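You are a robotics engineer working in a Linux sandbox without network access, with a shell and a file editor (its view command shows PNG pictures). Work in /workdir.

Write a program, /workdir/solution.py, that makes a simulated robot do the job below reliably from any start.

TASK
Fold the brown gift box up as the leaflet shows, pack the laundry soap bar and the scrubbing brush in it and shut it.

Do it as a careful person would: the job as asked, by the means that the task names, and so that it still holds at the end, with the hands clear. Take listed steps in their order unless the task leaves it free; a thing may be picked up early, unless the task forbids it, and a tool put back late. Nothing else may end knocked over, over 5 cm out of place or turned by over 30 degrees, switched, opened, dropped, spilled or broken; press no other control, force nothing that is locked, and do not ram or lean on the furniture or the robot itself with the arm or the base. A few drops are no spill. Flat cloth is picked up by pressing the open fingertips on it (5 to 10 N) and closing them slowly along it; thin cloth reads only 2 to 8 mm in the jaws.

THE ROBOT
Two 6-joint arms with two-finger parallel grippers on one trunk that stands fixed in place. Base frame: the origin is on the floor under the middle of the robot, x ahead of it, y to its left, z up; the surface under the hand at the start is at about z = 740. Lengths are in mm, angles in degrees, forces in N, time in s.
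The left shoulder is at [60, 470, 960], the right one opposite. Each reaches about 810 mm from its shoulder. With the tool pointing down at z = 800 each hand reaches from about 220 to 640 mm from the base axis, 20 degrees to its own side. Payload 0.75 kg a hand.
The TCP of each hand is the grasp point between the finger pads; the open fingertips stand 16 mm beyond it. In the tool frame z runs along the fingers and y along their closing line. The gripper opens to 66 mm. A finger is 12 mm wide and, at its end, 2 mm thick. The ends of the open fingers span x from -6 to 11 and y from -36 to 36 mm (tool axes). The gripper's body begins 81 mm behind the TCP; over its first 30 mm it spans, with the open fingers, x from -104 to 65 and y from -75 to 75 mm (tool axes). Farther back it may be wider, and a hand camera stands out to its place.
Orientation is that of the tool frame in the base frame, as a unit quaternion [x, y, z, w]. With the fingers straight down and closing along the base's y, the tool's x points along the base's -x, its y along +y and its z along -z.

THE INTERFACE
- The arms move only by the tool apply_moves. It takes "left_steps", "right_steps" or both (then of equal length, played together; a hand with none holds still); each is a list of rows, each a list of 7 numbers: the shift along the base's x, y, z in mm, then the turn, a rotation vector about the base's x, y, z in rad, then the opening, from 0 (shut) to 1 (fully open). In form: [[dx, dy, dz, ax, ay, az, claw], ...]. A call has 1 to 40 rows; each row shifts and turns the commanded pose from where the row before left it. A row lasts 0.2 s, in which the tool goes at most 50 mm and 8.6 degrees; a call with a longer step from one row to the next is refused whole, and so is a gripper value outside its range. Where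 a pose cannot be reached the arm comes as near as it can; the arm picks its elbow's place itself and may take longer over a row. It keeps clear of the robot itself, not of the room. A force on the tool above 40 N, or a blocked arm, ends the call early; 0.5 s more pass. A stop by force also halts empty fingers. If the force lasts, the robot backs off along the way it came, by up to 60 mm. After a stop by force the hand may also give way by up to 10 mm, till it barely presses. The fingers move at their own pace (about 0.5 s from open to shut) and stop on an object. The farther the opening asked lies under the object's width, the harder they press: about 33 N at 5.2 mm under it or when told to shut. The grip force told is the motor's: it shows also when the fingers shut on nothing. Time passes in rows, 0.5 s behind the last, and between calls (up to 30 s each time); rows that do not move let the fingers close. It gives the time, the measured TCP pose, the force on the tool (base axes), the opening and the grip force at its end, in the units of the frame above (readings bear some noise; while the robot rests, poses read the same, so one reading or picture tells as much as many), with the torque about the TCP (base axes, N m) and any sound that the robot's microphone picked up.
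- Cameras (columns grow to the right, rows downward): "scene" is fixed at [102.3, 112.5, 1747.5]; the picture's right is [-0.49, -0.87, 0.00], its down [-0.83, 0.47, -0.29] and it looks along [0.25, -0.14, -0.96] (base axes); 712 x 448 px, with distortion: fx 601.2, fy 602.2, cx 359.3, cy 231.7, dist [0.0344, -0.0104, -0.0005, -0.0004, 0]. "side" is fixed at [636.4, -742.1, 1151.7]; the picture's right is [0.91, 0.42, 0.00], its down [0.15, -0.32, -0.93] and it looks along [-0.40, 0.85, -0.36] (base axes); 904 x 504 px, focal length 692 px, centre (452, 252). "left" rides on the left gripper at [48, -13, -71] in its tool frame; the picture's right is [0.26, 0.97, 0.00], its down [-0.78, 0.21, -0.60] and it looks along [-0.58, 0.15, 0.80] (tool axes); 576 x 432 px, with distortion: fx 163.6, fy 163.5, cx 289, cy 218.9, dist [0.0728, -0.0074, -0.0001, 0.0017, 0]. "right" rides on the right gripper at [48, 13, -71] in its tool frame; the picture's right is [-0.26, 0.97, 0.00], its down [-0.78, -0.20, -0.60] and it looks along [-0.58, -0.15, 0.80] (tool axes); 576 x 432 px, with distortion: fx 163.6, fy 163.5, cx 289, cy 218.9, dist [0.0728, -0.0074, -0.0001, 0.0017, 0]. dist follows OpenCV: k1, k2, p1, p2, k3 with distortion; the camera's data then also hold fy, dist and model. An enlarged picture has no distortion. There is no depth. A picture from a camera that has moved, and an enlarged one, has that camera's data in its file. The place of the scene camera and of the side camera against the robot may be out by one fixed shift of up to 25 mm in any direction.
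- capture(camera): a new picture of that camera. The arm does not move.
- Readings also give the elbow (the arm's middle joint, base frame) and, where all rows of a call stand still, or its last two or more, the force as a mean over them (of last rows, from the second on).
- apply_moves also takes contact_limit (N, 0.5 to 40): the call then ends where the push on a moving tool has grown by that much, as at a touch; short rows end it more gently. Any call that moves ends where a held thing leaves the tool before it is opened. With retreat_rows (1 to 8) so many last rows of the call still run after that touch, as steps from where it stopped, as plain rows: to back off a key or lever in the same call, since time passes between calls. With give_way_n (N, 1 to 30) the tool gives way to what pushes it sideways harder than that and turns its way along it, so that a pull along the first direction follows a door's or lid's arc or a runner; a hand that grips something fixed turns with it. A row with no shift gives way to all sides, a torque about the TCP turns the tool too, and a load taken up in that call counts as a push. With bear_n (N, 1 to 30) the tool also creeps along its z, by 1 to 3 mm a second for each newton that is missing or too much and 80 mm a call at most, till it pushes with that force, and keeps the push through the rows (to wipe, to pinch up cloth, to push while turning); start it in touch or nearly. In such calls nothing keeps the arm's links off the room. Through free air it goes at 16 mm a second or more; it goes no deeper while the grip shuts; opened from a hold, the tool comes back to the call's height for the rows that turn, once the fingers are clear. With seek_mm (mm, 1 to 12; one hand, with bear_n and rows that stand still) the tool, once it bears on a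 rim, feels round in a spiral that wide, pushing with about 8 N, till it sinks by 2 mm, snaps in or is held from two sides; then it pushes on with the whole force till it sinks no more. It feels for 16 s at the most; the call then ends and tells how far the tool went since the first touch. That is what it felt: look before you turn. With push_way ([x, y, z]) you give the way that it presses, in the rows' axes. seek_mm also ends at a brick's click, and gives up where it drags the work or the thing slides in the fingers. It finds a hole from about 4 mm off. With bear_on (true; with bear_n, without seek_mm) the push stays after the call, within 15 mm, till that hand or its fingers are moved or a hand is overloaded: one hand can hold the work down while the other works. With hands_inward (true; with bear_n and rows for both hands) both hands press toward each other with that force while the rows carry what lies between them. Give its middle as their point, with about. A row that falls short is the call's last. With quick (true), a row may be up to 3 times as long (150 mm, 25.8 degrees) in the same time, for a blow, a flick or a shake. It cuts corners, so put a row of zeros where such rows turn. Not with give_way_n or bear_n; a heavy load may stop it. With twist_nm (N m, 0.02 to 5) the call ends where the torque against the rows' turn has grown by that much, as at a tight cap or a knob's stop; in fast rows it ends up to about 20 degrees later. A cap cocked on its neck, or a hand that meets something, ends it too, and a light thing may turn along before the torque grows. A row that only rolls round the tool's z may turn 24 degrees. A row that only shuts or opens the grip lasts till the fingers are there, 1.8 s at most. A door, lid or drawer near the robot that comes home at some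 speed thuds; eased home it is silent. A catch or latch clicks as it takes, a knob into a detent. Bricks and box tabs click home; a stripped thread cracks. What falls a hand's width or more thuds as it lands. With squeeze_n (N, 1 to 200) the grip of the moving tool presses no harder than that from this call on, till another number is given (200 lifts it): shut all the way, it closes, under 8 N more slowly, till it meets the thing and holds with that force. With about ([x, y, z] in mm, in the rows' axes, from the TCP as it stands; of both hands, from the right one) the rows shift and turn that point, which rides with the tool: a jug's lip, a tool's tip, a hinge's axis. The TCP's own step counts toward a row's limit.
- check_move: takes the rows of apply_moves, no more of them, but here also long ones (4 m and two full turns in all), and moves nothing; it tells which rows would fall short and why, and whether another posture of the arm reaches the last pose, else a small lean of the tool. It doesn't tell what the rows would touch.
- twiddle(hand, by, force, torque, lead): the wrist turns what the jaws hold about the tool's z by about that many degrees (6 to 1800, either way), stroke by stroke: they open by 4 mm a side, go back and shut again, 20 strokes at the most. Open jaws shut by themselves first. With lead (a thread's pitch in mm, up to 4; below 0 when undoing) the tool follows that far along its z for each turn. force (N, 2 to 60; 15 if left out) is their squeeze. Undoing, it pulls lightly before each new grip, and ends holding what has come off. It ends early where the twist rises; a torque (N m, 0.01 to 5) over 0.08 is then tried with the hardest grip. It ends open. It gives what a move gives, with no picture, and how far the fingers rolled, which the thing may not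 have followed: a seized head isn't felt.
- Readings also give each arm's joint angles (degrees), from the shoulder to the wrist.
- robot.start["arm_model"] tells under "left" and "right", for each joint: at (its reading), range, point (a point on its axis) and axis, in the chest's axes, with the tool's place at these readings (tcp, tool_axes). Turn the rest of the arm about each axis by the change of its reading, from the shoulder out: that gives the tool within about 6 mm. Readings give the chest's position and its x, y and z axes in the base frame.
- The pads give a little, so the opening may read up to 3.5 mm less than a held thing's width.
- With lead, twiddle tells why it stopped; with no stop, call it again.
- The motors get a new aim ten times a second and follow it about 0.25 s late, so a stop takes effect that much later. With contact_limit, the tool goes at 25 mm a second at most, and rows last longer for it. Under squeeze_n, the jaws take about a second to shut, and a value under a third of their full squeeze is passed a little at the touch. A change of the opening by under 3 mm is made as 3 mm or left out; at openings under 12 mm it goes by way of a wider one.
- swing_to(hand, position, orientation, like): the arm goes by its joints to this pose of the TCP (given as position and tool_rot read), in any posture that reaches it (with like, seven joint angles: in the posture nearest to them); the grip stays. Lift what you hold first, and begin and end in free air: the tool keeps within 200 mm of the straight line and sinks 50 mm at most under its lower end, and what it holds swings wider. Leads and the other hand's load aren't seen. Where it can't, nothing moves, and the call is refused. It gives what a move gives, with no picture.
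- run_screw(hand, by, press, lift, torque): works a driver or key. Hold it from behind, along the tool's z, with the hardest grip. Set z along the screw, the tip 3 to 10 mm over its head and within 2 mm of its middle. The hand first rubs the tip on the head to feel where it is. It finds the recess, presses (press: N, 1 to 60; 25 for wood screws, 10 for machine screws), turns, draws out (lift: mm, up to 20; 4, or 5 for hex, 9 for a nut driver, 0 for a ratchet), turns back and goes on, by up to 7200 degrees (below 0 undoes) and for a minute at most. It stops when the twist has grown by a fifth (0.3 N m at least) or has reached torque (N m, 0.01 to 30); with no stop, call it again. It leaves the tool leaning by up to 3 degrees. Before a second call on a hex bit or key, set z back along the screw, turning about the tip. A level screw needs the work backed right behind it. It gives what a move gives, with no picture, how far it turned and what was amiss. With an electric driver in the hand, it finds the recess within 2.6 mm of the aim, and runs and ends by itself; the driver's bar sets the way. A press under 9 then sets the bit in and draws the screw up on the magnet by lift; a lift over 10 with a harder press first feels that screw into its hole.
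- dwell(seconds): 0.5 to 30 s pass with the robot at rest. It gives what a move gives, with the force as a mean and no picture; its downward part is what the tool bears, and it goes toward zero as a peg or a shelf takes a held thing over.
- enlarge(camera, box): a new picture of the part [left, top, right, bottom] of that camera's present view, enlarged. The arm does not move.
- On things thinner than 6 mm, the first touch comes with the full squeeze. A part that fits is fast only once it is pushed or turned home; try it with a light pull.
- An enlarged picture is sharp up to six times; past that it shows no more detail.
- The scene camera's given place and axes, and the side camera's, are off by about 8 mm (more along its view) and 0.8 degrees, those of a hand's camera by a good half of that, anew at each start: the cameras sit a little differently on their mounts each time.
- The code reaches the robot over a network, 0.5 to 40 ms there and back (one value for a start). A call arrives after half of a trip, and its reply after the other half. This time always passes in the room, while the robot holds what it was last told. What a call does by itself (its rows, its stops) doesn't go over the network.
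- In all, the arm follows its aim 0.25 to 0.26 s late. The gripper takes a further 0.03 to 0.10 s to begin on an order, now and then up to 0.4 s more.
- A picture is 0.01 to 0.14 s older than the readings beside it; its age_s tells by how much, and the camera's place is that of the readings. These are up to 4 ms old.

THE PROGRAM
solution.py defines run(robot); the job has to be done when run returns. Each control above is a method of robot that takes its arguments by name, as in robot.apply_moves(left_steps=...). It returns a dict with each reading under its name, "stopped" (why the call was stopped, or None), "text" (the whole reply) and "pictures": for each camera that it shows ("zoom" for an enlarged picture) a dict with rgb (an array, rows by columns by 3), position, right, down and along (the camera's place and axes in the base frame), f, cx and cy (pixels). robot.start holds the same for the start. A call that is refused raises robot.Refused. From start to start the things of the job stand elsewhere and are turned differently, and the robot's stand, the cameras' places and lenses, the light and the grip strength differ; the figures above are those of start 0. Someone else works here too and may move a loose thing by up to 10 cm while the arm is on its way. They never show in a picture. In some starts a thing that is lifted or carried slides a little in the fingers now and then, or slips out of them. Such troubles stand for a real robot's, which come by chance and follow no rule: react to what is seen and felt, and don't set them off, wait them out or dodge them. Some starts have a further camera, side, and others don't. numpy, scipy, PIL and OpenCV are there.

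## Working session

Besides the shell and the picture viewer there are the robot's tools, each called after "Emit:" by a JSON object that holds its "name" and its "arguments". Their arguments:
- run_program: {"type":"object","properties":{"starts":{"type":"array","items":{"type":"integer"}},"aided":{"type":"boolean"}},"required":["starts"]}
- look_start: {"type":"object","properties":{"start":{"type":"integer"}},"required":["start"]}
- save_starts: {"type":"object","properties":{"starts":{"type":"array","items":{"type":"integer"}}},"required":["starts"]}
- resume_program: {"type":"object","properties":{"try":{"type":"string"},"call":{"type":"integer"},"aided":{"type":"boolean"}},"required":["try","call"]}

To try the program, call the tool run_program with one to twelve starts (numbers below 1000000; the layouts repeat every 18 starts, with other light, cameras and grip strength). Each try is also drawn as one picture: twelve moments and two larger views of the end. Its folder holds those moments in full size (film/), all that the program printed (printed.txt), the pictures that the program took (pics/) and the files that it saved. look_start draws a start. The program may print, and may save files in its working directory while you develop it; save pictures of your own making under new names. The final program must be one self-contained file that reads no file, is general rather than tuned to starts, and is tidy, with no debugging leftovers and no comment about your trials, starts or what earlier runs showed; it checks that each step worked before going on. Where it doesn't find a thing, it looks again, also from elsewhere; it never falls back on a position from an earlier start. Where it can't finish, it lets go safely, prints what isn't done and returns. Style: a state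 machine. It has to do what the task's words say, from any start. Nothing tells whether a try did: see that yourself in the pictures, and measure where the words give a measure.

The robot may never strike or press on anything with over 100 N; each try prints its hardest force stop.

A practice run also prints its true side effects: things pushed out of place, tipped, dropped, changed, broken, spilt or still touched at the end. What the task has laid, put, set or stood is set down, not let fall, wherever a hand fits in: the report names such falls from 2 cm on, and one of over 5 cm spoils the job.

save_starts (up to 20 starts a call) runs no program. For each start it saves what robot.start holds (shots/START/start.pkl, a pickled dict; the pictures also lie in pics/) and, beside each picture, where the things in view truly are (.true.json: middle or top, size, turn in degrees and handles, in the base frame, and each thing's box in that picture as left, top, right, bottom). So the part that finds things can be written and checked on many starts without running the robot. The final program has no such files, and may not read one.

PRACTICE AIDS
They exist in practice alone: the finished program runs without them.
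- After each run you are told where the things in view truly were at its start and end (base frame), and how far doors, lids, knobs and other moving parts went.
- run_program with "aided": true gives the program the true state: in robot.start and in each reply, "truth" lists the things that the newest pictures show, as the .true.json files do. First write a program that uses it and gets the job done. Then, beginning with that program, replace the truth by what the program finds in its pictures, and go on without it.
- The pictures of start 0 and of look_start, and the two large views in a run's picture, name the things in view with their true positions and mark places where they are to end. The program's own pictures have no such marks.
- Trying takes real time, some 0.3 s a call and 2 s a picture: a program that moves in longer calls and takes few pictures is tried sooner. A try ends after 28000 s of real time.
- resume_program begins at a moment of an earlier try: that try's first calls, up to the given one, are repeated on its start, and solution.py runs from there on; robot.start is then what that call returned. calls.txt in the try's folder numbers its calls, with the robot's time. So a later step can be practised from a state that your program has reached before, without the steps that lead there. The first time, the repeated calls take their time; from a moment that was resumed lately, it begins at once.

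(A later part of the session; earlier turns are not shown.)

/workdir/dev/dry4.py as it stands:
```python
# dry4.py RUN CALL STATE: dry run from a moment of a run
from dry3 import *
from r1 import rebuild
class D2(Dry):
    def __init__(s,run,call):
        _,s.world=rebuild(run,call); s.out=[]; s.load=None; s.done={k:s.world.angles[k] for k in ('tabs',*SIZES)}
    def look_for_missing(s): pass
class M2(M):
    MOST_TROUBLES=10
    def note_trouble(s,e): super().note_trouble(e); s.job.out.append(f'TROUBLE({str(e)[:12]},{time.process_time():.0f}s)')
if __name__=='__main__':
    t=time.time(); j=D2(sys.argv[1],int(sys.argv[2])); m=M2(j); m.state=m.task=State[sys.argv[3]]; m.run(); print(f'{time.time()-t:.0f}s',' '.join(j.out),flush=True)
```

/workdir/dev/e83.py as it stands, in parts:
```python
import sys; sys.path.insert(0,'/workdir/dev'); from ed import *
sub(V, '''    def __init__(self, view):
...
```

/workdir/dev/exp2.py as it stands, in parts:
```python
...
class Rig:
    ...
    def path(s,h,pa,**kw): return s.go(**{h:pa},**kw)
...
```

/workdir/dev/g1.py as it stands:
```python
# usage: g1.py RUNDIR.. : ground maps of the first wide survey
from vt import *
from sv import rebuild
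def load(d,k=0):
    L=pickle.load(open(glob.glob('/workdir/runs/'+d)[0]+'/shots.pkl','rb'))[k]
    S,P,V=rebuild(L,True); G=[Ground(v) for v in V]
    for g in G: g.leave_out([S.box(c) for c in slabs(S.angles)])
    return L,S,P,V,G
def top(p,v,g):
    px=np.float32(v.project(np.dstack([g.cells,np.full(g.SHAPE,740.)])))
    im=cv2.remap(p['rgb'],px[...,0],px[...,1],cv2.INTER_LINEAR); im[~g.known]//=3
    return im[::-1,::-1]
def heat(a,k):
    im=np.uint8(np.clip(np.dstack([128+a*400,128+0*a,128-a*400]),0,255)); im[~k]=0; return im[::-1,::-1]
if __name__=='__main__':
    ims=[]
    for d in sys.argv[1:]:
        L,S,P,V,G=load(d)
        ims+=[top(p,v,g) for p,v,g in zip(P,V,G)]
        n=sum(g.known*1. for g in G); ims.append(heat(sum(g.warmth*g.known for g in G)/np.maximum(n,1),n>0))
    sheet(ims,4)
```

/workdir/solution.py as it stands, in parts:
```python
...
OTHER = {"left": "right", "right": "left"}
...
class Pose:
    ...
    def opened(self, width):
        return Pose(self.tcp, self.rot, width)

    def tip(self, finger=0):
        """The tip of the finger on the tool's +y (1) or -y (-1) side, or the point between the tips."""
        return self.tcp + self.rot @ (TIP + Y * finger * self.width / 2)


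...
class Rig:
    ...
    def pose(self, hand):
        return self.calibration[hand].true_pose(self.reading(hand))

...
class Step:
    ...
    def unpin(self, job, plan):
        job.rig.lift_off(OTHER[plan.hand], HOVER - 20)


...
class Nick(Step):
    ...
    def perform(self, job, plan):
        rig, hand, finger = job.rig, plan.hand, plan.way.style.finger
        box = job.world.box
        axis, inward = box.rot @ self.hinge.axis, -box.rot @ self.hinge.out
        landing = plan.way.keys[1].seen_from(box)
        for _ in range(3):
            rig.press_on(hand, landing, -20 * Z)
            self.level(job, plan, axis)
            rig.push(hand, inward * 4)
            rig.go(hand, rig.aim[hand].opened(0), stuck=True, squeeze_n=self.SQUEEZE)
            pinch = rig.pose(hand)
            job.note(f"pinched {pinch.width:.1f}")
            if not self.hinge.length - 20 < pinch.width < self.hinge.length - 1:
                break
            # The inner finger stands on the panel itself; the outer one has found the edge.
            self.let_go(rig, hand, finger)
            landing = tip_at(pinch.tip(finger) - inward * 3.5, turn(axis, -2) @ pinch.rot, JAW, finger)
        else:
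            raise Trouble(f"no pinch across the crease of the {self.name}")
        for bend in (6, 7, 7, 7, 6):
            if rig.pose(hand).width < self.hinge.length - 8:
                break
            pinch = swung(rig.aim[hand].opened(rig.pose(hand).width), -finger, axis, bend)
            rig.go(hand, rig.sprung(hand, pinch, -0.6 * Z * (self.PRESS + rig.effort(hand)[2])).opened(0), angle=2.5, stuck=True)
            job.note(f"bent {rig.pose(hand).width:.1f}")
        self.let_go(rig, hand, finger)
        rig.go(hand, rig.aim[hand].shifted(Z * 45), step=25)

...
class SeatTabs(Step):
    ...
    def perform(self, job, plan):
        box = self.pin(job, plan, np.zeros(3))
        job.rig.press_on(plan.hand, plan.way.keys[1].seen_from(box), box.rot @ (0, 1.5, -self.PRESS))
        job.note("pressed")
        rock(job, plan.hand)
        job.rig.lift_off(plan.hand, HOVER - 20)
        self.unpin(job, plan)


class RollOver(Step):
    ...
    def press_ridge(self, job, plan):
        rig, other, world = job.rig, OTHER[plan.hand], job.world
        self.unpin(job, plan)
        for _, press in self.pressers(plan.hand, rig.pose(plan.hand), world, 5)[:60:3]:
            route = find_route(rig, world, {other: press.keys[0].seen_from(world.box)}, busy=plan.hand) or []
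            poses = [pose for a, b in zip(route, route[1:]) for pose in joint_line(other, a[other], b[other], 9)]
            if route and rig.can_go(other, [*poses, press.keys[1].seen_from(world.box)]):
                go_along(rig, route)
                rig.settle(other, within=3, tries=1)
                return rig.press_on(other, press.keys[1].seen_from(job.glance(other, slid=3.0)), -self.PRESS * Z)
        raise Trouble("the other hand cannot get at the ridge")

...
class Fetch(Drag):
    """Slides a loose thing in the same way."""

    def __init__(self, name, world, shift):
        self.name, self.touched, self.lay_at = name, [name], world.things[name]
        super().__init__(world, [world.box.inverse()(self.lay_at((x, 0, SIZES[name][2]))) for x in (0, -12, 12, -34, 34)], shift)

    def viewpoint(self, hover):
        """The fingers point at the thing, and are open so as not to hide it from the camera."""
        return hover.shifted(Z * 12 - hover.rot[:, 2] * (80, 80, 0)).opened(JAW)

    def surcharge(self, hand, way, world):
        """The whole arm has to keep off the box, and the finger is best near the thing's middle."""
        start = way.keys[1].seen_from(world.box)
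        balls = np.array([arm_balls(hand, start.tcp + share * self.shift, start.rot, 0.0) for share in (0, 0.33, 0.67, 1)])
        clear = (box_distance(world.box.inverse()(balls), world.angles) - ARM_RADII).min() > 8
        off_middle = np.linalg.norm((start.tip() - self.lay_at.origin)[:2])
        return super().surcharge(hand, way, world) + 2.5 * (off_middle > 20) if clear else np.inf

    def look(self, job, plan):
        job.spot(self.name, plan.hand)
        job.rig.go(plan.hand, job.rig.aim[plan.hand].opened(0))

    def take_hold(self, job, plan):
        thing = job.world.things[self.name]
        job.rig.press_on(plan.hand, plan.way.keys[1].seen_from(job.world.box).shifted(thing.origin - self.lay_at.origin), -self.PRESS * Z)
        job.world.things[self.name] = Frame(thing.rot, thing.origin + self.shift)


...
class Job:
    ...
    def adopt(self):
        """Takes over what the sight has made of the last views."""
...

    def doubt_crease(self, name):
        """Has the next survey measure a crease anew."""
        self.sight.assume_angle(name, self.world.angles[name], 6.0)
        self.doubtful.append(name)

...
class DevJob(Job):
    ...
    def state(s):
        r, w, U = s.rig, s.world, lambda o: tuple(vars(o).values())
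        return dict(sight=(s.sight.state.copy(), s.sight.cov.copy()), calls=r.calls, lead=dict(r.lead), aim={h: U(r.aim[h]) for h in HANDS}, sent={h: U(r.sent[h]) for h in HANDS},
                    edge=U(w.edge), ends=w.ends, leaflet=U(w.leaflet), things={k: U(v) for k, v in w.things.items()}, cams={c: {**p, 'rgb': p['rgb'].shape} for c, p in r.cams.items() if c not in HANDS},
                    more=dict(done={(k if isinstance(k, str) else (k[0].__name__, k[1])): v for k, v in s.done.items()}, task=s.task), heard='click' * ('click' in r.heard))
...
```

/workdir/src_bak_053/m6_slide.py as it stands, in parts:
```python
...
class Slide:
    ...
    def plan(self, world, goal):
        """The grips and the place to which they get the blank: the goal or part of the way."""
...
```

```bash
cd /workdir && cat > dev/e84.py <<'EOF'
import sys; sys.path.insert(0,'/workdir/dev'); from ed import *
sub(K, "box.rot @ (0, 1.5, -self.PRESS))", "-self.PRESS * Z)")
sub(K, ".opened(0), angle=2.5, stuck=True)", ".opened(0), angle=1.5, stuck=True)")
sub(K, '''        rig, other, world = job.rig, OTHER[plan.hand], job.world
        self.unpin(job, plan)
''', '''        """Once it is unpinned, the box goes along with the pinching hand."""
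        rig, other, pinch = job.rig, OTHER[plan.hand], job.rig.pose(plan.hand).tip()
        self.unpin(job, plan)
        job.shift_box(rig.pose(plan.hand).tip() - pinch)
        world = job.world
''')
sub(J, '''    def doubt_crease(self, name):''', '''    def shift_box(self, by):
        self.sight.state[:2] += by[:2]
        self.adopt()

    def doubt_crease(self, name):''')
sub(S, '''    """Slides a loose thing in the same way."""
''', '''    """Slides a loose thing in the same way. A finger that slipped would tip it over."""
    EDGEWAYS = 0.6
''')
EOF
python3 dev/e84.py && cat dev/final.sh && dev/final.sh && wc solution.py && (cd dev && (timeout 560 python3 dry3.py 9 1 14 & timeout 560 python3 dry3.py 2 17; timeout 200 python3 dry4.py 083_start117 751 PACK; wait) | cut -c1-420)
```

```text
#!/bin/bash
# the program without the dev notes
cd /workdir; cat src/m*.py | grep -v '^ *\(job\|self\)\.note(' | grep -v '^ *if note: note(' | sed 's/, note=job\.note//; s/, note=None//' > solution.py
python3 -c "import solution" && ! grep -n 'note[(=]' solution.py | grep -v note_trouble
  2870  16827 141698 solution.py
corner 631,-371 (np.int64(-708), np.int64(16))
The box is folded, packed and shut.
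2 121s Park-br(640,-288,17)0 Fetch-so(544,-76,165)3 Park-so(656,-192,-5)2 Nls0 Nrs0 [D 420,40,59 0] Frs0 Fls1 Trbe2 Tlfe2 Tlbe3 Sls0 [C 458,60,162 0] Trfe2 Srs1 Niw1 Rfw1 [C 390,90,-162 0] Riw3 St0 Nlf1 Flf3 [C 570,60,135 1] Nllw1 Fllw0 Nrlw1 Frlw2 [C 390,0,-162 1] Rbw2 Pb1 Psb3 Sl1
corner 690,-430 (np.int64(-792), np.int64(-208))
The box is folded, packed and shut.
9 122s Park-so(688,-304,15)2 Nrs0 Frs1 Nls1 Fls2 Tlbe4 [C 367,90,63 0] Trbe2 Tlfe3 Sls0 Trfe4 Srs1 [C 480,-60,18 0] Niw1 Rfw1 [C 367,30,-18 1] Riw3 St0 Nlf0 Nllw1 Nrlw3 [C 570,-60,45 2] Frlw0 Fllw2 Flf3 [C 390,30,-18 1] Rbw2 Psb2 Fetch-br(580,-172,123)3 Pb2 Sl1
corner 632,-363 (np.int64(-708), np.int64(-364))
The box is folded, packed and shut.
1 102s Park-so(624,-288,18)0 Fetch-br(540,-108,123)1 Park-br(576,-224,25)2 Nrs0 Frs1 [C 422,75,59 0] Nls1 Fls1 Trbe3 Tlfe3 Tlbe4 Sls0 [C 435,60,162 0] Trfe2 Srs1 Niw0 Rfw1 [C 390,60,180 0] Riw2 St0 Nllw2 [C 615,-60,63 3] Fllw1 Nrlw1 Nlf1 Frlw2 Flf3 [C 410,24,-32 4] [C 322,60,-72 0] Rbw2 Psb1 Pb2 [C 367,90,-9 1] Sl1
corner 617,-362 (np.int64(-692), np.int64(-80))
The box is folded, packed and shut.
17 193s Park-so(624,-288,18)0 Park-br(656,-192,-5)2 Nls0 Nrs0 Frs2 Fls3 [C 435,30,18 0] Tlfe2 Trbe2 [C 435,30,-36 0] Tlbe2 Sls0 Trfe2 Srs1 [C 435,0,18 0] Niw1 Rfw0 [C 367,30,-18 1] Riw3 St0 Nlf0 Nllw1 Nrlw3 [C 548,-90,36 1] Frlw1 Flf1 Fllw2 [C 412,30,-18 0] Rbw2 Psb1 Pb2 Sl1
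The box is folded, packed and shut.
6s Psb2 Fetch-br(595,-217,123)6 [C 413,0,-180 0] Pb2 Sl1
corner 619,-371 (np.int64(-700), np.int64(-252))
The box is folded, packed and shut.
14 115s Fetch-so(566,-65,78)3 Park-so(624,-288,18)2 Fetch-br(520,-17,36)2 Park-br(656,-192,25)2 Nrs0 Frs1 [C 435,60,63 0] Nls1 Fls1 Tlbe3 Trbe2 Tlfe3 Sls0 [C 457,60,162 0] Trfe2 Srs1 Niw1 Rfw1 [C 390,60,180 0] Riw2 St0 Nllw2 [C 637,150,108 1] Nlf0 Fllw1 Nrlw1 Frlw1 Flf2 [C 367,30,-153 2] Rbw2 Psb1 [C 390,60,171 0] Pb2 Sl1
```

```bash
cd /workdir && sed -n 1,275p solution.py
```

```text
"""Folds the gift box, packs the soap bar and the brush into it and shuts it.

Lengths are in mm, forces in N, angles in degrees unless a name says otherwise.
Box frame: origin on the table under the middle of the base, y toward the lid, z up.
"""
import collections
import enum
import functools
import heapq
import itertools
from dataclasses import dataclass, replace

import cv2
import numpy as np
from scipy.spatial.transform import Rotation

HANDS = ("left", "right")
OTHER = {"left": "right", "right": "left"}
X, Y, Z = np.eye(3)
TABLE_Z = 740.0


class Trouble(Exception):
    """A step did not go as it should; the state machine looks again and decides."""


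# ---------------------------------------------------------------- small geometry

def sind(a):
    return np.sin(np.radians(a))


def cosd(a):
    return np.cos(np.radians(a))


def unit(v):
    v = np.asarray(v, float)
    return v / np.linalg.norm(v, axis=-1, keepdims=True)


def capped(v, most):
    return v * min(1.0, most / max(np.linalg.norm(v), 1e-9))


def wrap(a):
    return (a + 180.0) % 360.0 - 180.0


def from_rotvec(v):
    return cv2.Rodrigues(np.asarray(v, float))[0]


def to_rotvec(rot):
    return Rotation.from_matrix(rot).as_rotvec()


def turn(axis, degrees):
    return from_rotvec(np.asarray(axis, float) * np.radians(degrees))


def tool_axes(z, y):
    """The tool's orientation with the fingers along z, closing as nearly as may be along y."""
    z = unit(z)
    y = unit(y - z * (y @ z))
    return np.stack([np.cross(y, z), y, z], 1)


@dataclass
class Frame:
    """A rigid transform."""
    rot: np.ndarray
    origin: np.ndarray

    def __call__(self, points):
        return np.asarray(points, float) @ self.rot.T + self.origin

    def __matmul__(self, inner):
        return Frame(self.rot @ inner.rot, self(inner.origin))

    def inverse(self):
        return Frame(self.rot.T, -self.origin @ self.rot)

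    def flat(self):
        """Its place on the table as x, y and yaw."""
        return np.array([*self.origin[:2], np.degrees(np.arctan2(self.rot[1, 0], self.rot[0, 0]))])


def on_table(place):
    return Frame(turn(Z, place[2]), np.array([place[0], place[1], TABLE_Z]))


def cuboid_distance(points, low, high):
    """Signed distance from points to an upright cuboid."""
    beyond = np.maximum(np.subtract(low, points), np.subtract(points, high))
    return np.linalg.norm(np.maximum(beyond, 0), axis=-1) + np.minimum(beyond.max(-1), 0)


# ---------------------------------------------------------------- the blank

BOARD = 2.8


@dataclass
class Panel:
    """A stiff part of the blank, as it lies flat. Its crease runs across `out`, `at` from the middle."""
    parent: str
    out: np.ndarray
    at: float
    outline: np.ndarray

    @property
    def length(self):
        return (self.outline @ self.out[:2]).max() - self.at


def make_panels():
    def both_halves(half):
        return np.array(half + [(-x, y) for x, y in half[::-1]], float)

    panels = {
        "base": Panel("", Y, 0.0, both_halves([(91.5, -76.5), (91.5, 76.5)])),
        "front wall": Panel("base", -Y, 76.5, both_halves([(93, -133.3), (93, -76.5)])),
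        "wall top": Panel("front wall", -Y, 133.3, both_halves([(89.5, -140.2), (89.5, -133.3)])),
        "inner wall": Panel("wall top", -Y, 140.2, both_halves([(86, -195.8), (89, -140.2)])),
        "back wall": Panel("base", Y, 76.5, both_halves([(92, 76.5), (92, 133.8)])),
        "lid": Panel("back wall", Y, 133.8, both_halves([(88, 133.8), (88, 276.8)])),
        "lid flap": Panel("lid", Y, 276.8, both_halves([(83, 276.8), (73, 325.4)])),
    }
    side = np.array([(91.5, -74.6), (148.6, -74.6), (148.6, 74.6), (91.5, 74.6)])
    ear = np.array([(95.3, 73.2), (147, 73.2), (147, 113), (137.2, 133), (95.3, 133)])
    wing = np.array([(87, 138.8), (106, 146.7), (120.5, 164.5), (136, 193.5), (136, 251), (87, 270.3)])
    for name, s in (("left", -1), ("right", 1)):
        panels[f"{name} side"] = Panel("base", s * X, 91.5, side * (s, 1))
        panels[f"{name} front ear"] = Panel(f"{name} side", -Y, 73.2, ear * (s, -1))
        panels[f"{name} back ear"] = Panel(f"{name} side", Y, 73.2, ear * (s, 1))
        panels[f"{name} lid wing"] = Panel("lid", s * X, 87.0, wing * (s, 1))
    return panels


PANELS = make_panels()
CREASES = [name for name in PANELS if name != "base"]
SIDES = ["left side", "right side"]
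EARS = ["left front ear", "right front ear", "left back ear", "right back ear"]
WINGS = ["left lid wing", "right lid wing"]
ROLL = ["front wall", "wall top", "inner wall"]
LID = ["back wall", "lid", "lid flap", *WINGS]


def lineage(name):
    """A panel and those that it hangs on."""
    return [name, *lineage(PANELS[name].parent)] if name else []


def crease_axis(name):
    """A point on a panel's crease and the direction about which it folds up, on the flat blank."""
    panel = PANELS[name]
    return panel.out * panel.at + Z * BOARD / 2, np.cross(panel.out, Z)


def panel_frames(angles):
    """Where each panel of the flat blank goes, in the box frame, at these crease angles."""
    frames = {"base": Frame(np.eye(3), np.zeros(3))}
    for name in CREASES:
        point, axis = crease_axis(name)
        rot = turn(axis, angles.get(name, 0.0))
        frames[name] = frames[PANELS[name].parent] @ Frame(rot, point - rot @ point)
    return frames


def box_distance(points, angles, skip=()):
    """Distance from points in the box frame to the nearest panel."""
    nearest = np.full(points.shape[:-1], np.inf)
    for name, frame in panel_frames(angles).items():
        if name not in skip:
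            outline = PANELS[name].outline
            local = (points - frame.origin) @ frame.rot
            nearest = np.minimum(nearest, cuboid_distance(local, [*outline.min(0), 0], [*outline.max(0), BOARD]))
    return nearest


# ---------------------------------------------------------------- the arms

SHOULDER = {"left": np.array([60.0, 470.0, 960.0]), "right": np.array([60.0, -470.0, 960.0])}
MIRROR = {"left": -1, "right": 1}
UPPER_ARM, FOREARM, WRIST_TO_TCP, ELBOW_OFFSET = 305.94, 300.0, 199.8, 11.31
JOINT_STIFFNESS = np.array([78.0, 260.0, 210.0, 55.0, 110.0, 20.0])  # N m per rad
JOINT_PLAY = np.array([0.13, 0.8, 0.47, 0.17, 0.26, 0.17])
JOINT_SAG = np.array([0.0, 1.3, 0.15, 0.0, 0.0, 0.0])
JAW = 66.0
TIP = np.array([3.2, 0.0, 16.0])
TRUNK_RADIUS = 85.0
PLATFORM = ([-400, -590, 780], [172, 590, 843])


def arm_forward(hand, q):
    """The TCP's position, the tool's orientation and the Jacobian (m, rad) at six joint angles."""
    s, shoulder = MIRROR[hand], SHOULDER[hand]
    waist = turn(Z, s * q[0])
    elbow = shoulder + waist @ turn(Y, q[1] + ELBOW_OFFSET)[:, 2] * UPPER_ARM
    forearm = waist @ turn(Y, q[1] + q[2])
    wrist = elbow + forearm[:, 2] * FOREARM
    rolled = forearm @ turn(Z, s * q[3])
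    rot = rolled @ turn(Y, q[4]) @ turn(Z, s * q[5])
    tcp = wrist + rot[:, 2] * WRIST_TO_TCP
    axes = np.array([s * Z, waist[:, 1], waist[:, 1], s * forearm[:, 2], rolled[:, 1], s * rot[:, 2]])
    levers = (tcp - np.array([shoulder, shoulder, elbow, wrist, wrist, wrist])) / 1000
    return tcp, rot, np.hstack([np.cross(axes, levers), axes]).T


def arm_inverse(hand, tcp, rot):
    """Joint angles, the stretch from shoulder to wrist, the wrist and the elbow, for arrays of poses."""
    s = MIRROR[hand]
    wrist = tcp - rot[..., 2] * WRIST_TO_TCP
    w = wrist - SHOULDER[hand]
    stretch = np.linalg.norm(w, axis=-1)
    d = np.clip(stretch, 50, UPPER_ARM + FOREARM - 0.1)
    azimuth = np.arctan2(w[..., 1], w[..., 0])
    slope = np.arctan2(np.hypot(w[..., 0], w[..., 1]), w[..., 2])
    upper = slope - np.arccos((UPPER_ARM ** 2 + d ** 2 - FOREARM ** 2) / (2 * UPPER_ARM * d))
    fore = slope + np.arccos((FOREARM ** 2 + d ** 2 - UPPER_ARM ** 2) / (2 * FOREARM * d))
    ca, sa, cf, sf = np.cos(azimuth), np.sin(azimuth), np.cos(fore), np.sin(fore)
    axes = np.stack([np.stack(row, -1) for row in
                     ((ca * cf, sa * cf, -sf), (-sa, ca, 0 * ca), (ca * sf, sa * sf, cf))], -2)
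    m = axes @ rot
    upper = upper - np.radians(ELBOW_OFFSET)
    q = np.stack([s * azimuth, upper, fore - upper, s * np.arctan2(m[..., 1, 2], m[..., 0, 2]),
                  np.arccos(np.clip(m[..., 2, 2], -1, 1)), s * np.arctan2(m[..., 2, 1], -m[..., 2, 0])], -1)
    return np.degrees(q), stretch, wrist, wrist - axes[..., 2, :] * FOREARM


# The corners of a fingertip, from the middle of its pad, and the edges that run from them toward the hand.
FINGER_CORNERS = np.array([(x, y, 0.0) for x in (-6, 6) for y in (0, 2)])
FINGER_EDGES = np.array([(x, y, -1.0) for x in (-0.34, 0.34) for y in (0.1, 0.45)])

# The hand as spheres (x, y, z, radius) in the tool frame. A finger's y counts from its pad's tip.
FINGER_BALLS = np.array([(2, 4.5, -2, 9), (-4, 9, -20, 11), (7, 9, -20, 11), (-13, 15, -46, 14), (15, 15, -46, 14),
                         (0, 17, -66, 18)], float)
BODY_BALLS = np.array([*[(x, y, -88, 18) for x in (-9, 9) for y in (-63, -32, 32, 63)], (0, 0, -90, 24),
                       (48, 0, -86, 19), (-18, 0, -116, 34), (-60, 0, -122, 18), (-86, 0, -116, 26),
                       (-104, 0, -106, 26), (0, 0, -155, 36), (0, 0, -200, 38)], float)
FOREARM_BALLS = np.linspace(0.17, 1, 6)
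HAND_RADII = np.concatenate([FINGER_BALLS[:, 3], FINGER_BALLS[:, 3], BODY_BALLS[:, 3]])
ARM_RADII = np.concatenate([HAND_RADII, np.full(len(FOREARM_BALLS), 36.0)])
FINGER_COUNT = 2 * len(FINGER_BALLS)


def hand_balls(tcp, rot, width):
    """The centres of the hand's spheres for arrays of poses and openings."""
    side = np.concatenate([np.ones(len(FINGER_BALLS)), -np.ones(len(FINGER_BALLS)), np.zeros(len(BODY_BALLS))])
    local = np.concatenate([FINGER_BALLS[:, :3], FINGER_BALLS[:, :3] * (1, -1, 1), BODY_BALLS[:, :3]])
    local = local + np.multiply.outer(np.multiply.outer(np.asarray(width) / 2, side), Y)
    return local @ np.swapaxes(rot, -1, -2) + tcp[..., None, :]


def arm_balls(hand, tcp, rot, width):
    """The centres of the spheres of the hand and the forearm."""
    _, _, wrist, elbow = arm_inverse(hand, tcp, rot)
    forearm = wrist[..., None, :] + (elbow - wrist)[..., None, :] * FOREARM_BALLS[:, None]
    return np.concatenate([hand_balls(tcp, rot, width), forearm], -2)


def arm_gap(one, others):
    """The least gap between one arm's spheres (any number of poses) and each of the other arm's poses."""
    a = one.reshape(-1, 3).astype(np.float32) - np.float32([400, 0, 800])
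    b = others.astype(np.float32) - np.float32([400, 0, 800])
    square = (b * b).sum(-1)[..., None] + (a * a).sum(-1) - 2 * b @ a.T
    gaps = np.sqrt(np.maximum(square, 0)) - np.resize(ARM_RADII, len(a)).astype(np.float32)
    return (gaps.min(-1) - ARM_RADII).min(-1)


# ---------------------------------------------------------------- moving the arms

@dataclass
class Pose:
```

```bash
cd /workdir && cat dev/final.sh && wc -l solution.py && grep -c -E "truth|\.note\(|open\(" solution.py; python3 -c "import ast;ast.parse(open('solution.py').read());print('ok')"
```

```text
#!/bin/bash
# the program without the dev notes
cd /workdir; cat src/m*.py | grep -v '^ *\(job\|self\)\.note(' | grep -v '^ *if note: note(' | sed 's/, note=job\.note//; s/, note=None//' > solution.py
python3 -c "import solution" && ! grep -n 'note[(=]' solution.py | grep -v note_trouble
2870 solution.py
1
ok
```

```bash
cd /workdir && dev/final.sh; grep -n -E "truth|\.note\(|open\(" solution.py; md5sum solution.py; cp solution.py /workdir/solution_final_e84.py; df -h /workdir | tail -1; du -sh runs
```

```text
451:        """In free air: takes the readings as the truth about the aims, and moves again where they are off."""
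03386eb26df4a8a006d4faf58da8752e  solution.py
/dev/vda        252G  8.4G   73G  11% /
6.8G	runs
```

Emit:
{"name": "run_program", "arguments": {"starts": [110,111,112,113,114,115,116,118,119,120,121,122]}}

```text
start 110: the program ran to its end; ended at 1195 s after 858 calls; force stops 1, the hardest at 50 N; side effects: none; picture: runs/084_start110/film.png
truly, at the start (base frame, mm): brown gift box middle [441.0, 229.0, 741.0], turned 59.0 degrees; laundry soap bar middle [592.0, -75.0, 754.0], turned 164.0 degrees; brown gift box inside top [439.0, 230.0, 743.0], turned 59.0 degrees; scrubbing brush middle [432.0, -23.0, 755.0], turned -107.0 degrees; brown gift box back wall middle [350.0, 283.0, 741.0], turned to -0.0 degrees (shut 90.0, open 0.0); brown gift box right back ear middle [414.0, 385.0, 741.0], turned to 0.0 degrees (shut 90.0, open 0.0); brown gift box right side middle [503.0, 332.0, 741.0], turned to -0.0 degrees (shut 90.0, open 0.0); brown gift box left front ear middle [467.0, 74.0, 741.0], turned to -0.0 degrees (shut 90.0, open 0.0); brown gift box left side middle [379.0, 126.0, 741.0], turned to 0.0 degrees (shut 90.0, open 0.0); brown gift box lid middle [265.0, 335.0, 741.0], turned to 0.0 degrees (shut 90.0, open 0.0); leaflet middle [576.0, 490.0, 873.0], turned -43.0 degrees; brown gift box left back ear middle [291.0, 179.0, 741.0], turned to 0.0 degrees (shut 90.0, open 0.0); brown gift box front wall middle [531.0, 175.0, 741.0], turned to -0.0 degrees (shut 90.0, open 0.0); brown gift box right lid wing middle [318.0, 430.0, 741.0], turned to 0.0 degrees (shut 90.0, open 0.0); brown gift box right front ear middle [590.0, 280.0, 741.0], turned to -0.0 degrees (shut 90.0, open 0.0); brown gift box wall top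 middle [558.0, 159.0, 741.0], turned to -0.0 degrees (shut 90.0, open 0.0)
truly, at the end (base frame, mm): brown gift box middle [416.0, 37.0, 741.0], turned -21.0 degrees; laundry soap bar middle [451.0, 31.0, 757.0], turned -111.0 degrees; scrubbing brush middle [390.0, 61.0, 758.0], turned -114.0 degrees; brown gift box wall top middle [389.0, -31.0, 798.0], turned to 93.8 degrees (shut 90.0, open 0.0); brown gift box left back ear middle [386.0, 128.0, 769.0], turned to 89.5 degrees (shut 90.0, open 0.0); brown gift box left lid wing middle [337.0, 73.0, 773.0], turned to 91.2 degrees (shut 90.0, open 0.0); brown gift box left side middle [331.0, 70.0, 770.0], turned to 91.2 degrees (shut 90.0, open 0.0); brown gift box left front ear middle [332.0, -9.0, 769.0], turned to 89.6 degrees (shut 90.0, open 0.0); brown gift box front wall middle [388.0, -34.0, 770.0], turned to 89.5 degrees (shut 90.0, open 0.0); brown gift box inner wall middle [391.0, -28.0, 770.0], turned to 85.5 degrees (shut 90.0, open 0.0); brown gift box lid flap middle [392.0, -23.0, 768.0], turned to 85.1 degrees (shut 90.0, open 0.0); brown gift box lid middle [419.0, 44.0, 795.0], turned to 94.7 degrees (shut 90.0, open 0.0); brown gift box back wall middle [444.0, 110.0, 770.0], turned to 87.9 degrees (shut 90.0, open 0.0); brown gift box right front ear middle [447.0, -54.0, 770.0], turned to 89.6 degrees (shut 90.0, open 0.0); brown gift box right back ear middle [500.0, 83.0, 770.0], turned to 89.5 degrees (shut 90.0, open 0.0); brown gift box right lid wing middle [497.0, 10.0, 773.0], turned to 94.0 degrees (shut 90.0, open 0.0)
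truly, parts that move: brown gift box back wall turns from 90 (shut) to 0 (open) degrees: -0 at the start, -1.3 to 90.5 on the way, 87.9 at the end; brown gift box right back ear turns from 90 (shut) to 0 (open) degrees: 0 at the start, -78.9 to 172 on the way, 89.5 at the end; brown gift box right side turns from 90 (shut) to 0 (open) degrees: -0 at the start, -0 to 161.5 on the way, 90.8 at the end; brown gift box left front ear turns from 90 (shut) to 0 (open) degrees: -0 at the start, -74.8 to 172 on the way, 89.6 at the end; brown gift box left side turns from 90 (shut) to 0 (open) degrees: 0 at the start, 0 to 161.8 on the way, 91.2 at the end; brown gift box lid turns from 90 (shut) to 0 (open) degrees: 0 at the start, -1.7 to 94.7 on the way, 94.7 at the end; brown gift box left back ear turns from 90 (shut) to 0 (open) degrees: 0 at the start, -74.8 to 172 on the way, 89.5 at the end; brown gift box front wall turns from 90 (shut) to 0 (open) degrees: -0 at the start, -0.1 to 90.6 on the way, 89.5 at the end
The box is folded, packed and shut.

start 111: the program ran to its end; ended at 1057 s after 767 calls; force stops 0; side effects: none; picture: runs/084_start111/film.png
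truly, at the start (base frame, mm): brown gift box middle [429.0, 33.0, 741.0], turned -4.0 degrees; laundry soap bar middle [600.0, -265.0, 754.0], turned 159.0 degrees; brown gift box inside top [429.0, 34.0, 743.0], turned -4.0 degrees; scrubbing brush middle [469.0, -245.0, 755.0], turned -35.0 degrees; brown gift box left back ear middle [315.0, 143.0, 741.0], turned to 0.0 degrees (shut 90.0, open 0.0); brown gift box left side middle [309.0, 41.0, 741.0], turned to 0.0 degrees (shut 90.0, open 0.0); brown gift box back wall middle [435.0, 138.0, 741.0], turned to -0.0 degrees (shut 90.0, open 0.0); brown gift box left lid wing middle [334.0, 248.0, 741.0], turned to 0.0 degrees (shut 90.0, open 0.0); brown gift box left front ear middle [302.0, -62.0, 741.0], turned to -0.0 degrees (shut 90.0, open 0.0); brown gift box inner wall middle [418.0, -135.0, 741.0], turned to -0.0 degrees (shut 90.0, open 0.0); brown gift box lid middle [442.0, 238.0, 741.0], turned to 0.0 degrees (shut 90.0, open 0.0); brown gift box front wall middle [422.0, -72.0, 741.0], turned to -0.0 degrees (shut 90.0, open 0.0); brown gift box wall top middle [420.0, -104.0, 741.0], turned to -0.0 degrees (shut 90.0, open 0.0); brown gift box right back ear middle [555.0, 127.0, 741.0], turned to 0.0 degrees (shut 90.0, open 0.0); brown gift box right side middle [548.0, 25.0, 741.0], turned to -0.0 degrees (shut 90.0, open 0.0); brown gift box right lid wing middle [551.0, 234.0, 741.0], turned to 0.0 degrees (shut 90.0, open 0.0)
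truly, at the end (base frame, mm): brown gift box middle [398.0, 6.0, 741.0], turned -40.0 degrees; laundry soap bar middle [432.0, -9.0, 757.0], turned -129.0 degrees; brown gift box inside top [399.0, 8.0, 743.0], turned -40.0 degrees; scrubbing brush middle [386.0, 41.0, 758.0], turned -130.0 degrees; brown gift box wall top middle [351.0, -50.0, 798.0], turned to 91.5 degrees (shut 90.0, open 0.0); brown gift box left lid wing middle [335.0, 64.0, 773.0], turned to 94.7 degrees (shut 90.0, open 0.0); brown gift box left side middle [328.0, 64.0, 770.0], turned to 91.2 degrees (shut 90.0, open 0.0); brown gift box front wall middle [349.0, -53.0, 770.0], turned to 89.5 degrees (shut 90.0, open 0.0); brown gift box inner wall middle [354.0, -47.0, 770.0], turned to 87.8 degrees (shut 90.0, open 0.0); brown gift box right front ear middle [399.0, -89.0, 769.0], turned to 89.6 degrees (shut 90.0, open 0.0); brown gift box left back ear middle [397.0, 102.0, 769.0], turned to 89.5 degrees (shut 90.0, open 0.0); brown gift box lid flap middle [356.0, -44.0, 768.0], turned to 85.1 degrees (shut 90.0, open 0.0); brown gift box left front ear middle [304.0, -11.0, 769.0], turned to 89.6 degrees (shut 90.0, open 0.0); brown gift box lid middle [402.0, 12.0, 795.0], turned to 94.7 degrees (shut 90.0, open 0.0); brown gift box back wall middle [447.0, 66.0, 770.0], turned to 87.9 degrees (shut 90.0, open 0.0); brown gift box right lid wing middle [468.0, -45.0, 773.0], turned to 91.5 degrees (shut 90.0, open 0.0)
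truly, parts that move: brown gift box left back ear turns from 90 (shut) to 0 (open) degrees: 0 at the start, -77.5 to 172 on the way, 89.5 at the end; brown gift box left side turns from 90 (shut) to 0 (open) degrees: 0 at the start, 0 to 161.1 on the way, 91.2 at the end; brown gift box back wall turns from 90 (shut) to 0 (open) degrees: -0 at the start, -1.3 to 90.5 on the way, 87.9 at the end; brown gift box left lid wing turns from 90 (shut) to 0 (open) degrees: 0 at the start, 0 to 172 on the way, 94.7 at the end; brown gift box left front ear turns from 90 (shut) to 0 (open) degrees: -0 at the start, -76.1 to 172 on the way, 89.6 at the end; brown gift box inner wall turns from 90 (shut) to 0 (open) degrees: -0 at the start, -0 to 110.5 on the way, 87.8 at the end; brown gift box lid turns from 90 (shut) to 0 (open) degrees: 0 at the start, -0.6 to 94.7 on the way, 94.7 at the end; brown gift box front wall turns from 90 (shut) to 0 (open) degrees: -0 at the start, -0.1 to 90.5 on the way, 89.5 at the end
The box is folded, packed and shut.

start 112: the program ran to its end; ended at 1124 s after 813 calls; force stops 0; side effects: none; picture: runs/084_start112/film.png
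truly, at the start (base frame, mm): brown gift box middle [490.0, 21.0, 741.0], turned 4.0 degrees; laundry soap bar middle [438.0, -277.0, 754.0], turned -160.0 degrees; brown gift box inside top [490.0, 23.0, 743.0], turned 4.0 degrees; scrubbing brush middle [594.0, -252.0, 755.0], turned 152.0 degrees; brown gift box inner wall middle [502.0, -147.0, 741.0], turned to -0.0 degrees (shut 90.0, open 0.0); brown gift box wall top middle [500.0, -116.0, 741.0], turned to -0.0 degrees (shut 90.0, open 0.0); brown gift box left side middle [370.0, 13.0, 741.0], turned to 0.0 degrees (shut 90.0, open 0.0); brown gift box left back ear middle [363.0, 115.0, 741.0], turned to 0.0 degrees (shut 90.0, open 0.0); brown gift box front wall middle [498.0, -84.0, 741.0], turned to -0.0 degrees (shut 90.0, open 0.0); brown gift box left front ear middle [378.0, -90.0, 741.0], turned to -0.0 degrees (shut 90.0, open 0.0); brown gift box left lid wing middle [367.0, 222.0, 741.0], turned to 0.0 degrees (shut 90.0, open 0.0); brown gift box back wall middle [483.0, 126.0, 741.0], turned to -0.0 degrees (shut 90.0, open 0.0); brown gift box right front ear middle [617.0, -73.0, 741.0], turned to -0.0 degrees (shut 90.0, open 0.0); brown gift box lid middle [476.0, 226.0, 741.0], turned to 0.0 degrees (shut 90.0, open 0.0)
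truly, at the end (base frame, mm): brown gift box middle [460.0, 5.0, 741.0], turned -30.0 degrees; laundry soap bar middle [495.0, -6.0, 757.0], turned -121.0 degrees; brown gift box inside top [461.0, 6.0, 743.0], turned -30.0 degrees; scrubbing brush middle [436.0, 23.0, 758.0], turned -121.0 degrees; brown gift box wall top middle [423.0, -59.0, 798.0], turned to 91.4 degrees (shut 90.0, open 0.0); brown gift box left lid wing middle [388.0, 52.0, 773.0], turned to 91.7 degrees (shut 90.0, open 0.0); brown gift box left side middle [382.0, 51.0, 770.0], turned to 91.3 degrees (shut 90.0, open 0.0); brown gift box left back ear middle [445.0, 99.0, 769.0], turned to 89.5 degrees (shut 90.0, open 0.0); brown gift box front wall middle [421.0, -62.0, 770.0], turned to 89.5 degrees (shut 90.0, open 0.0); brown gift box left front ear middle [370.0, -28.0, 769.0], turned to 89.6 degrees (shut 90.0, open 0.0); brown gift box inner wall middle [425.0, -56.0, 770.0], turned to 87.8 degrees (shut 90.0, open 0.0); brown gift box lid flap middle [427.0, -52.0, 768.0], turned to 85.1 degrees (shut 90.0, open 0.0); brown gift box right front ear middle [477.0, -90.0, 770.0], turned to 89.6 degrees (shut 90.0, open 0.0); brown gift box lid middle [464.0, 11.0, 795.0], turned to 94.7 degrees (shut 90.0, open 0.0); brown gift box back wall middle [500.0, 72.0, 770.0], turned to 87.9 degrees (shut 90.0, open 0.0); brown gift box right lid wing middle [537.0, -35.0, 773.0], turned to 92.0 degrees (shut 90.0, open 0.0)
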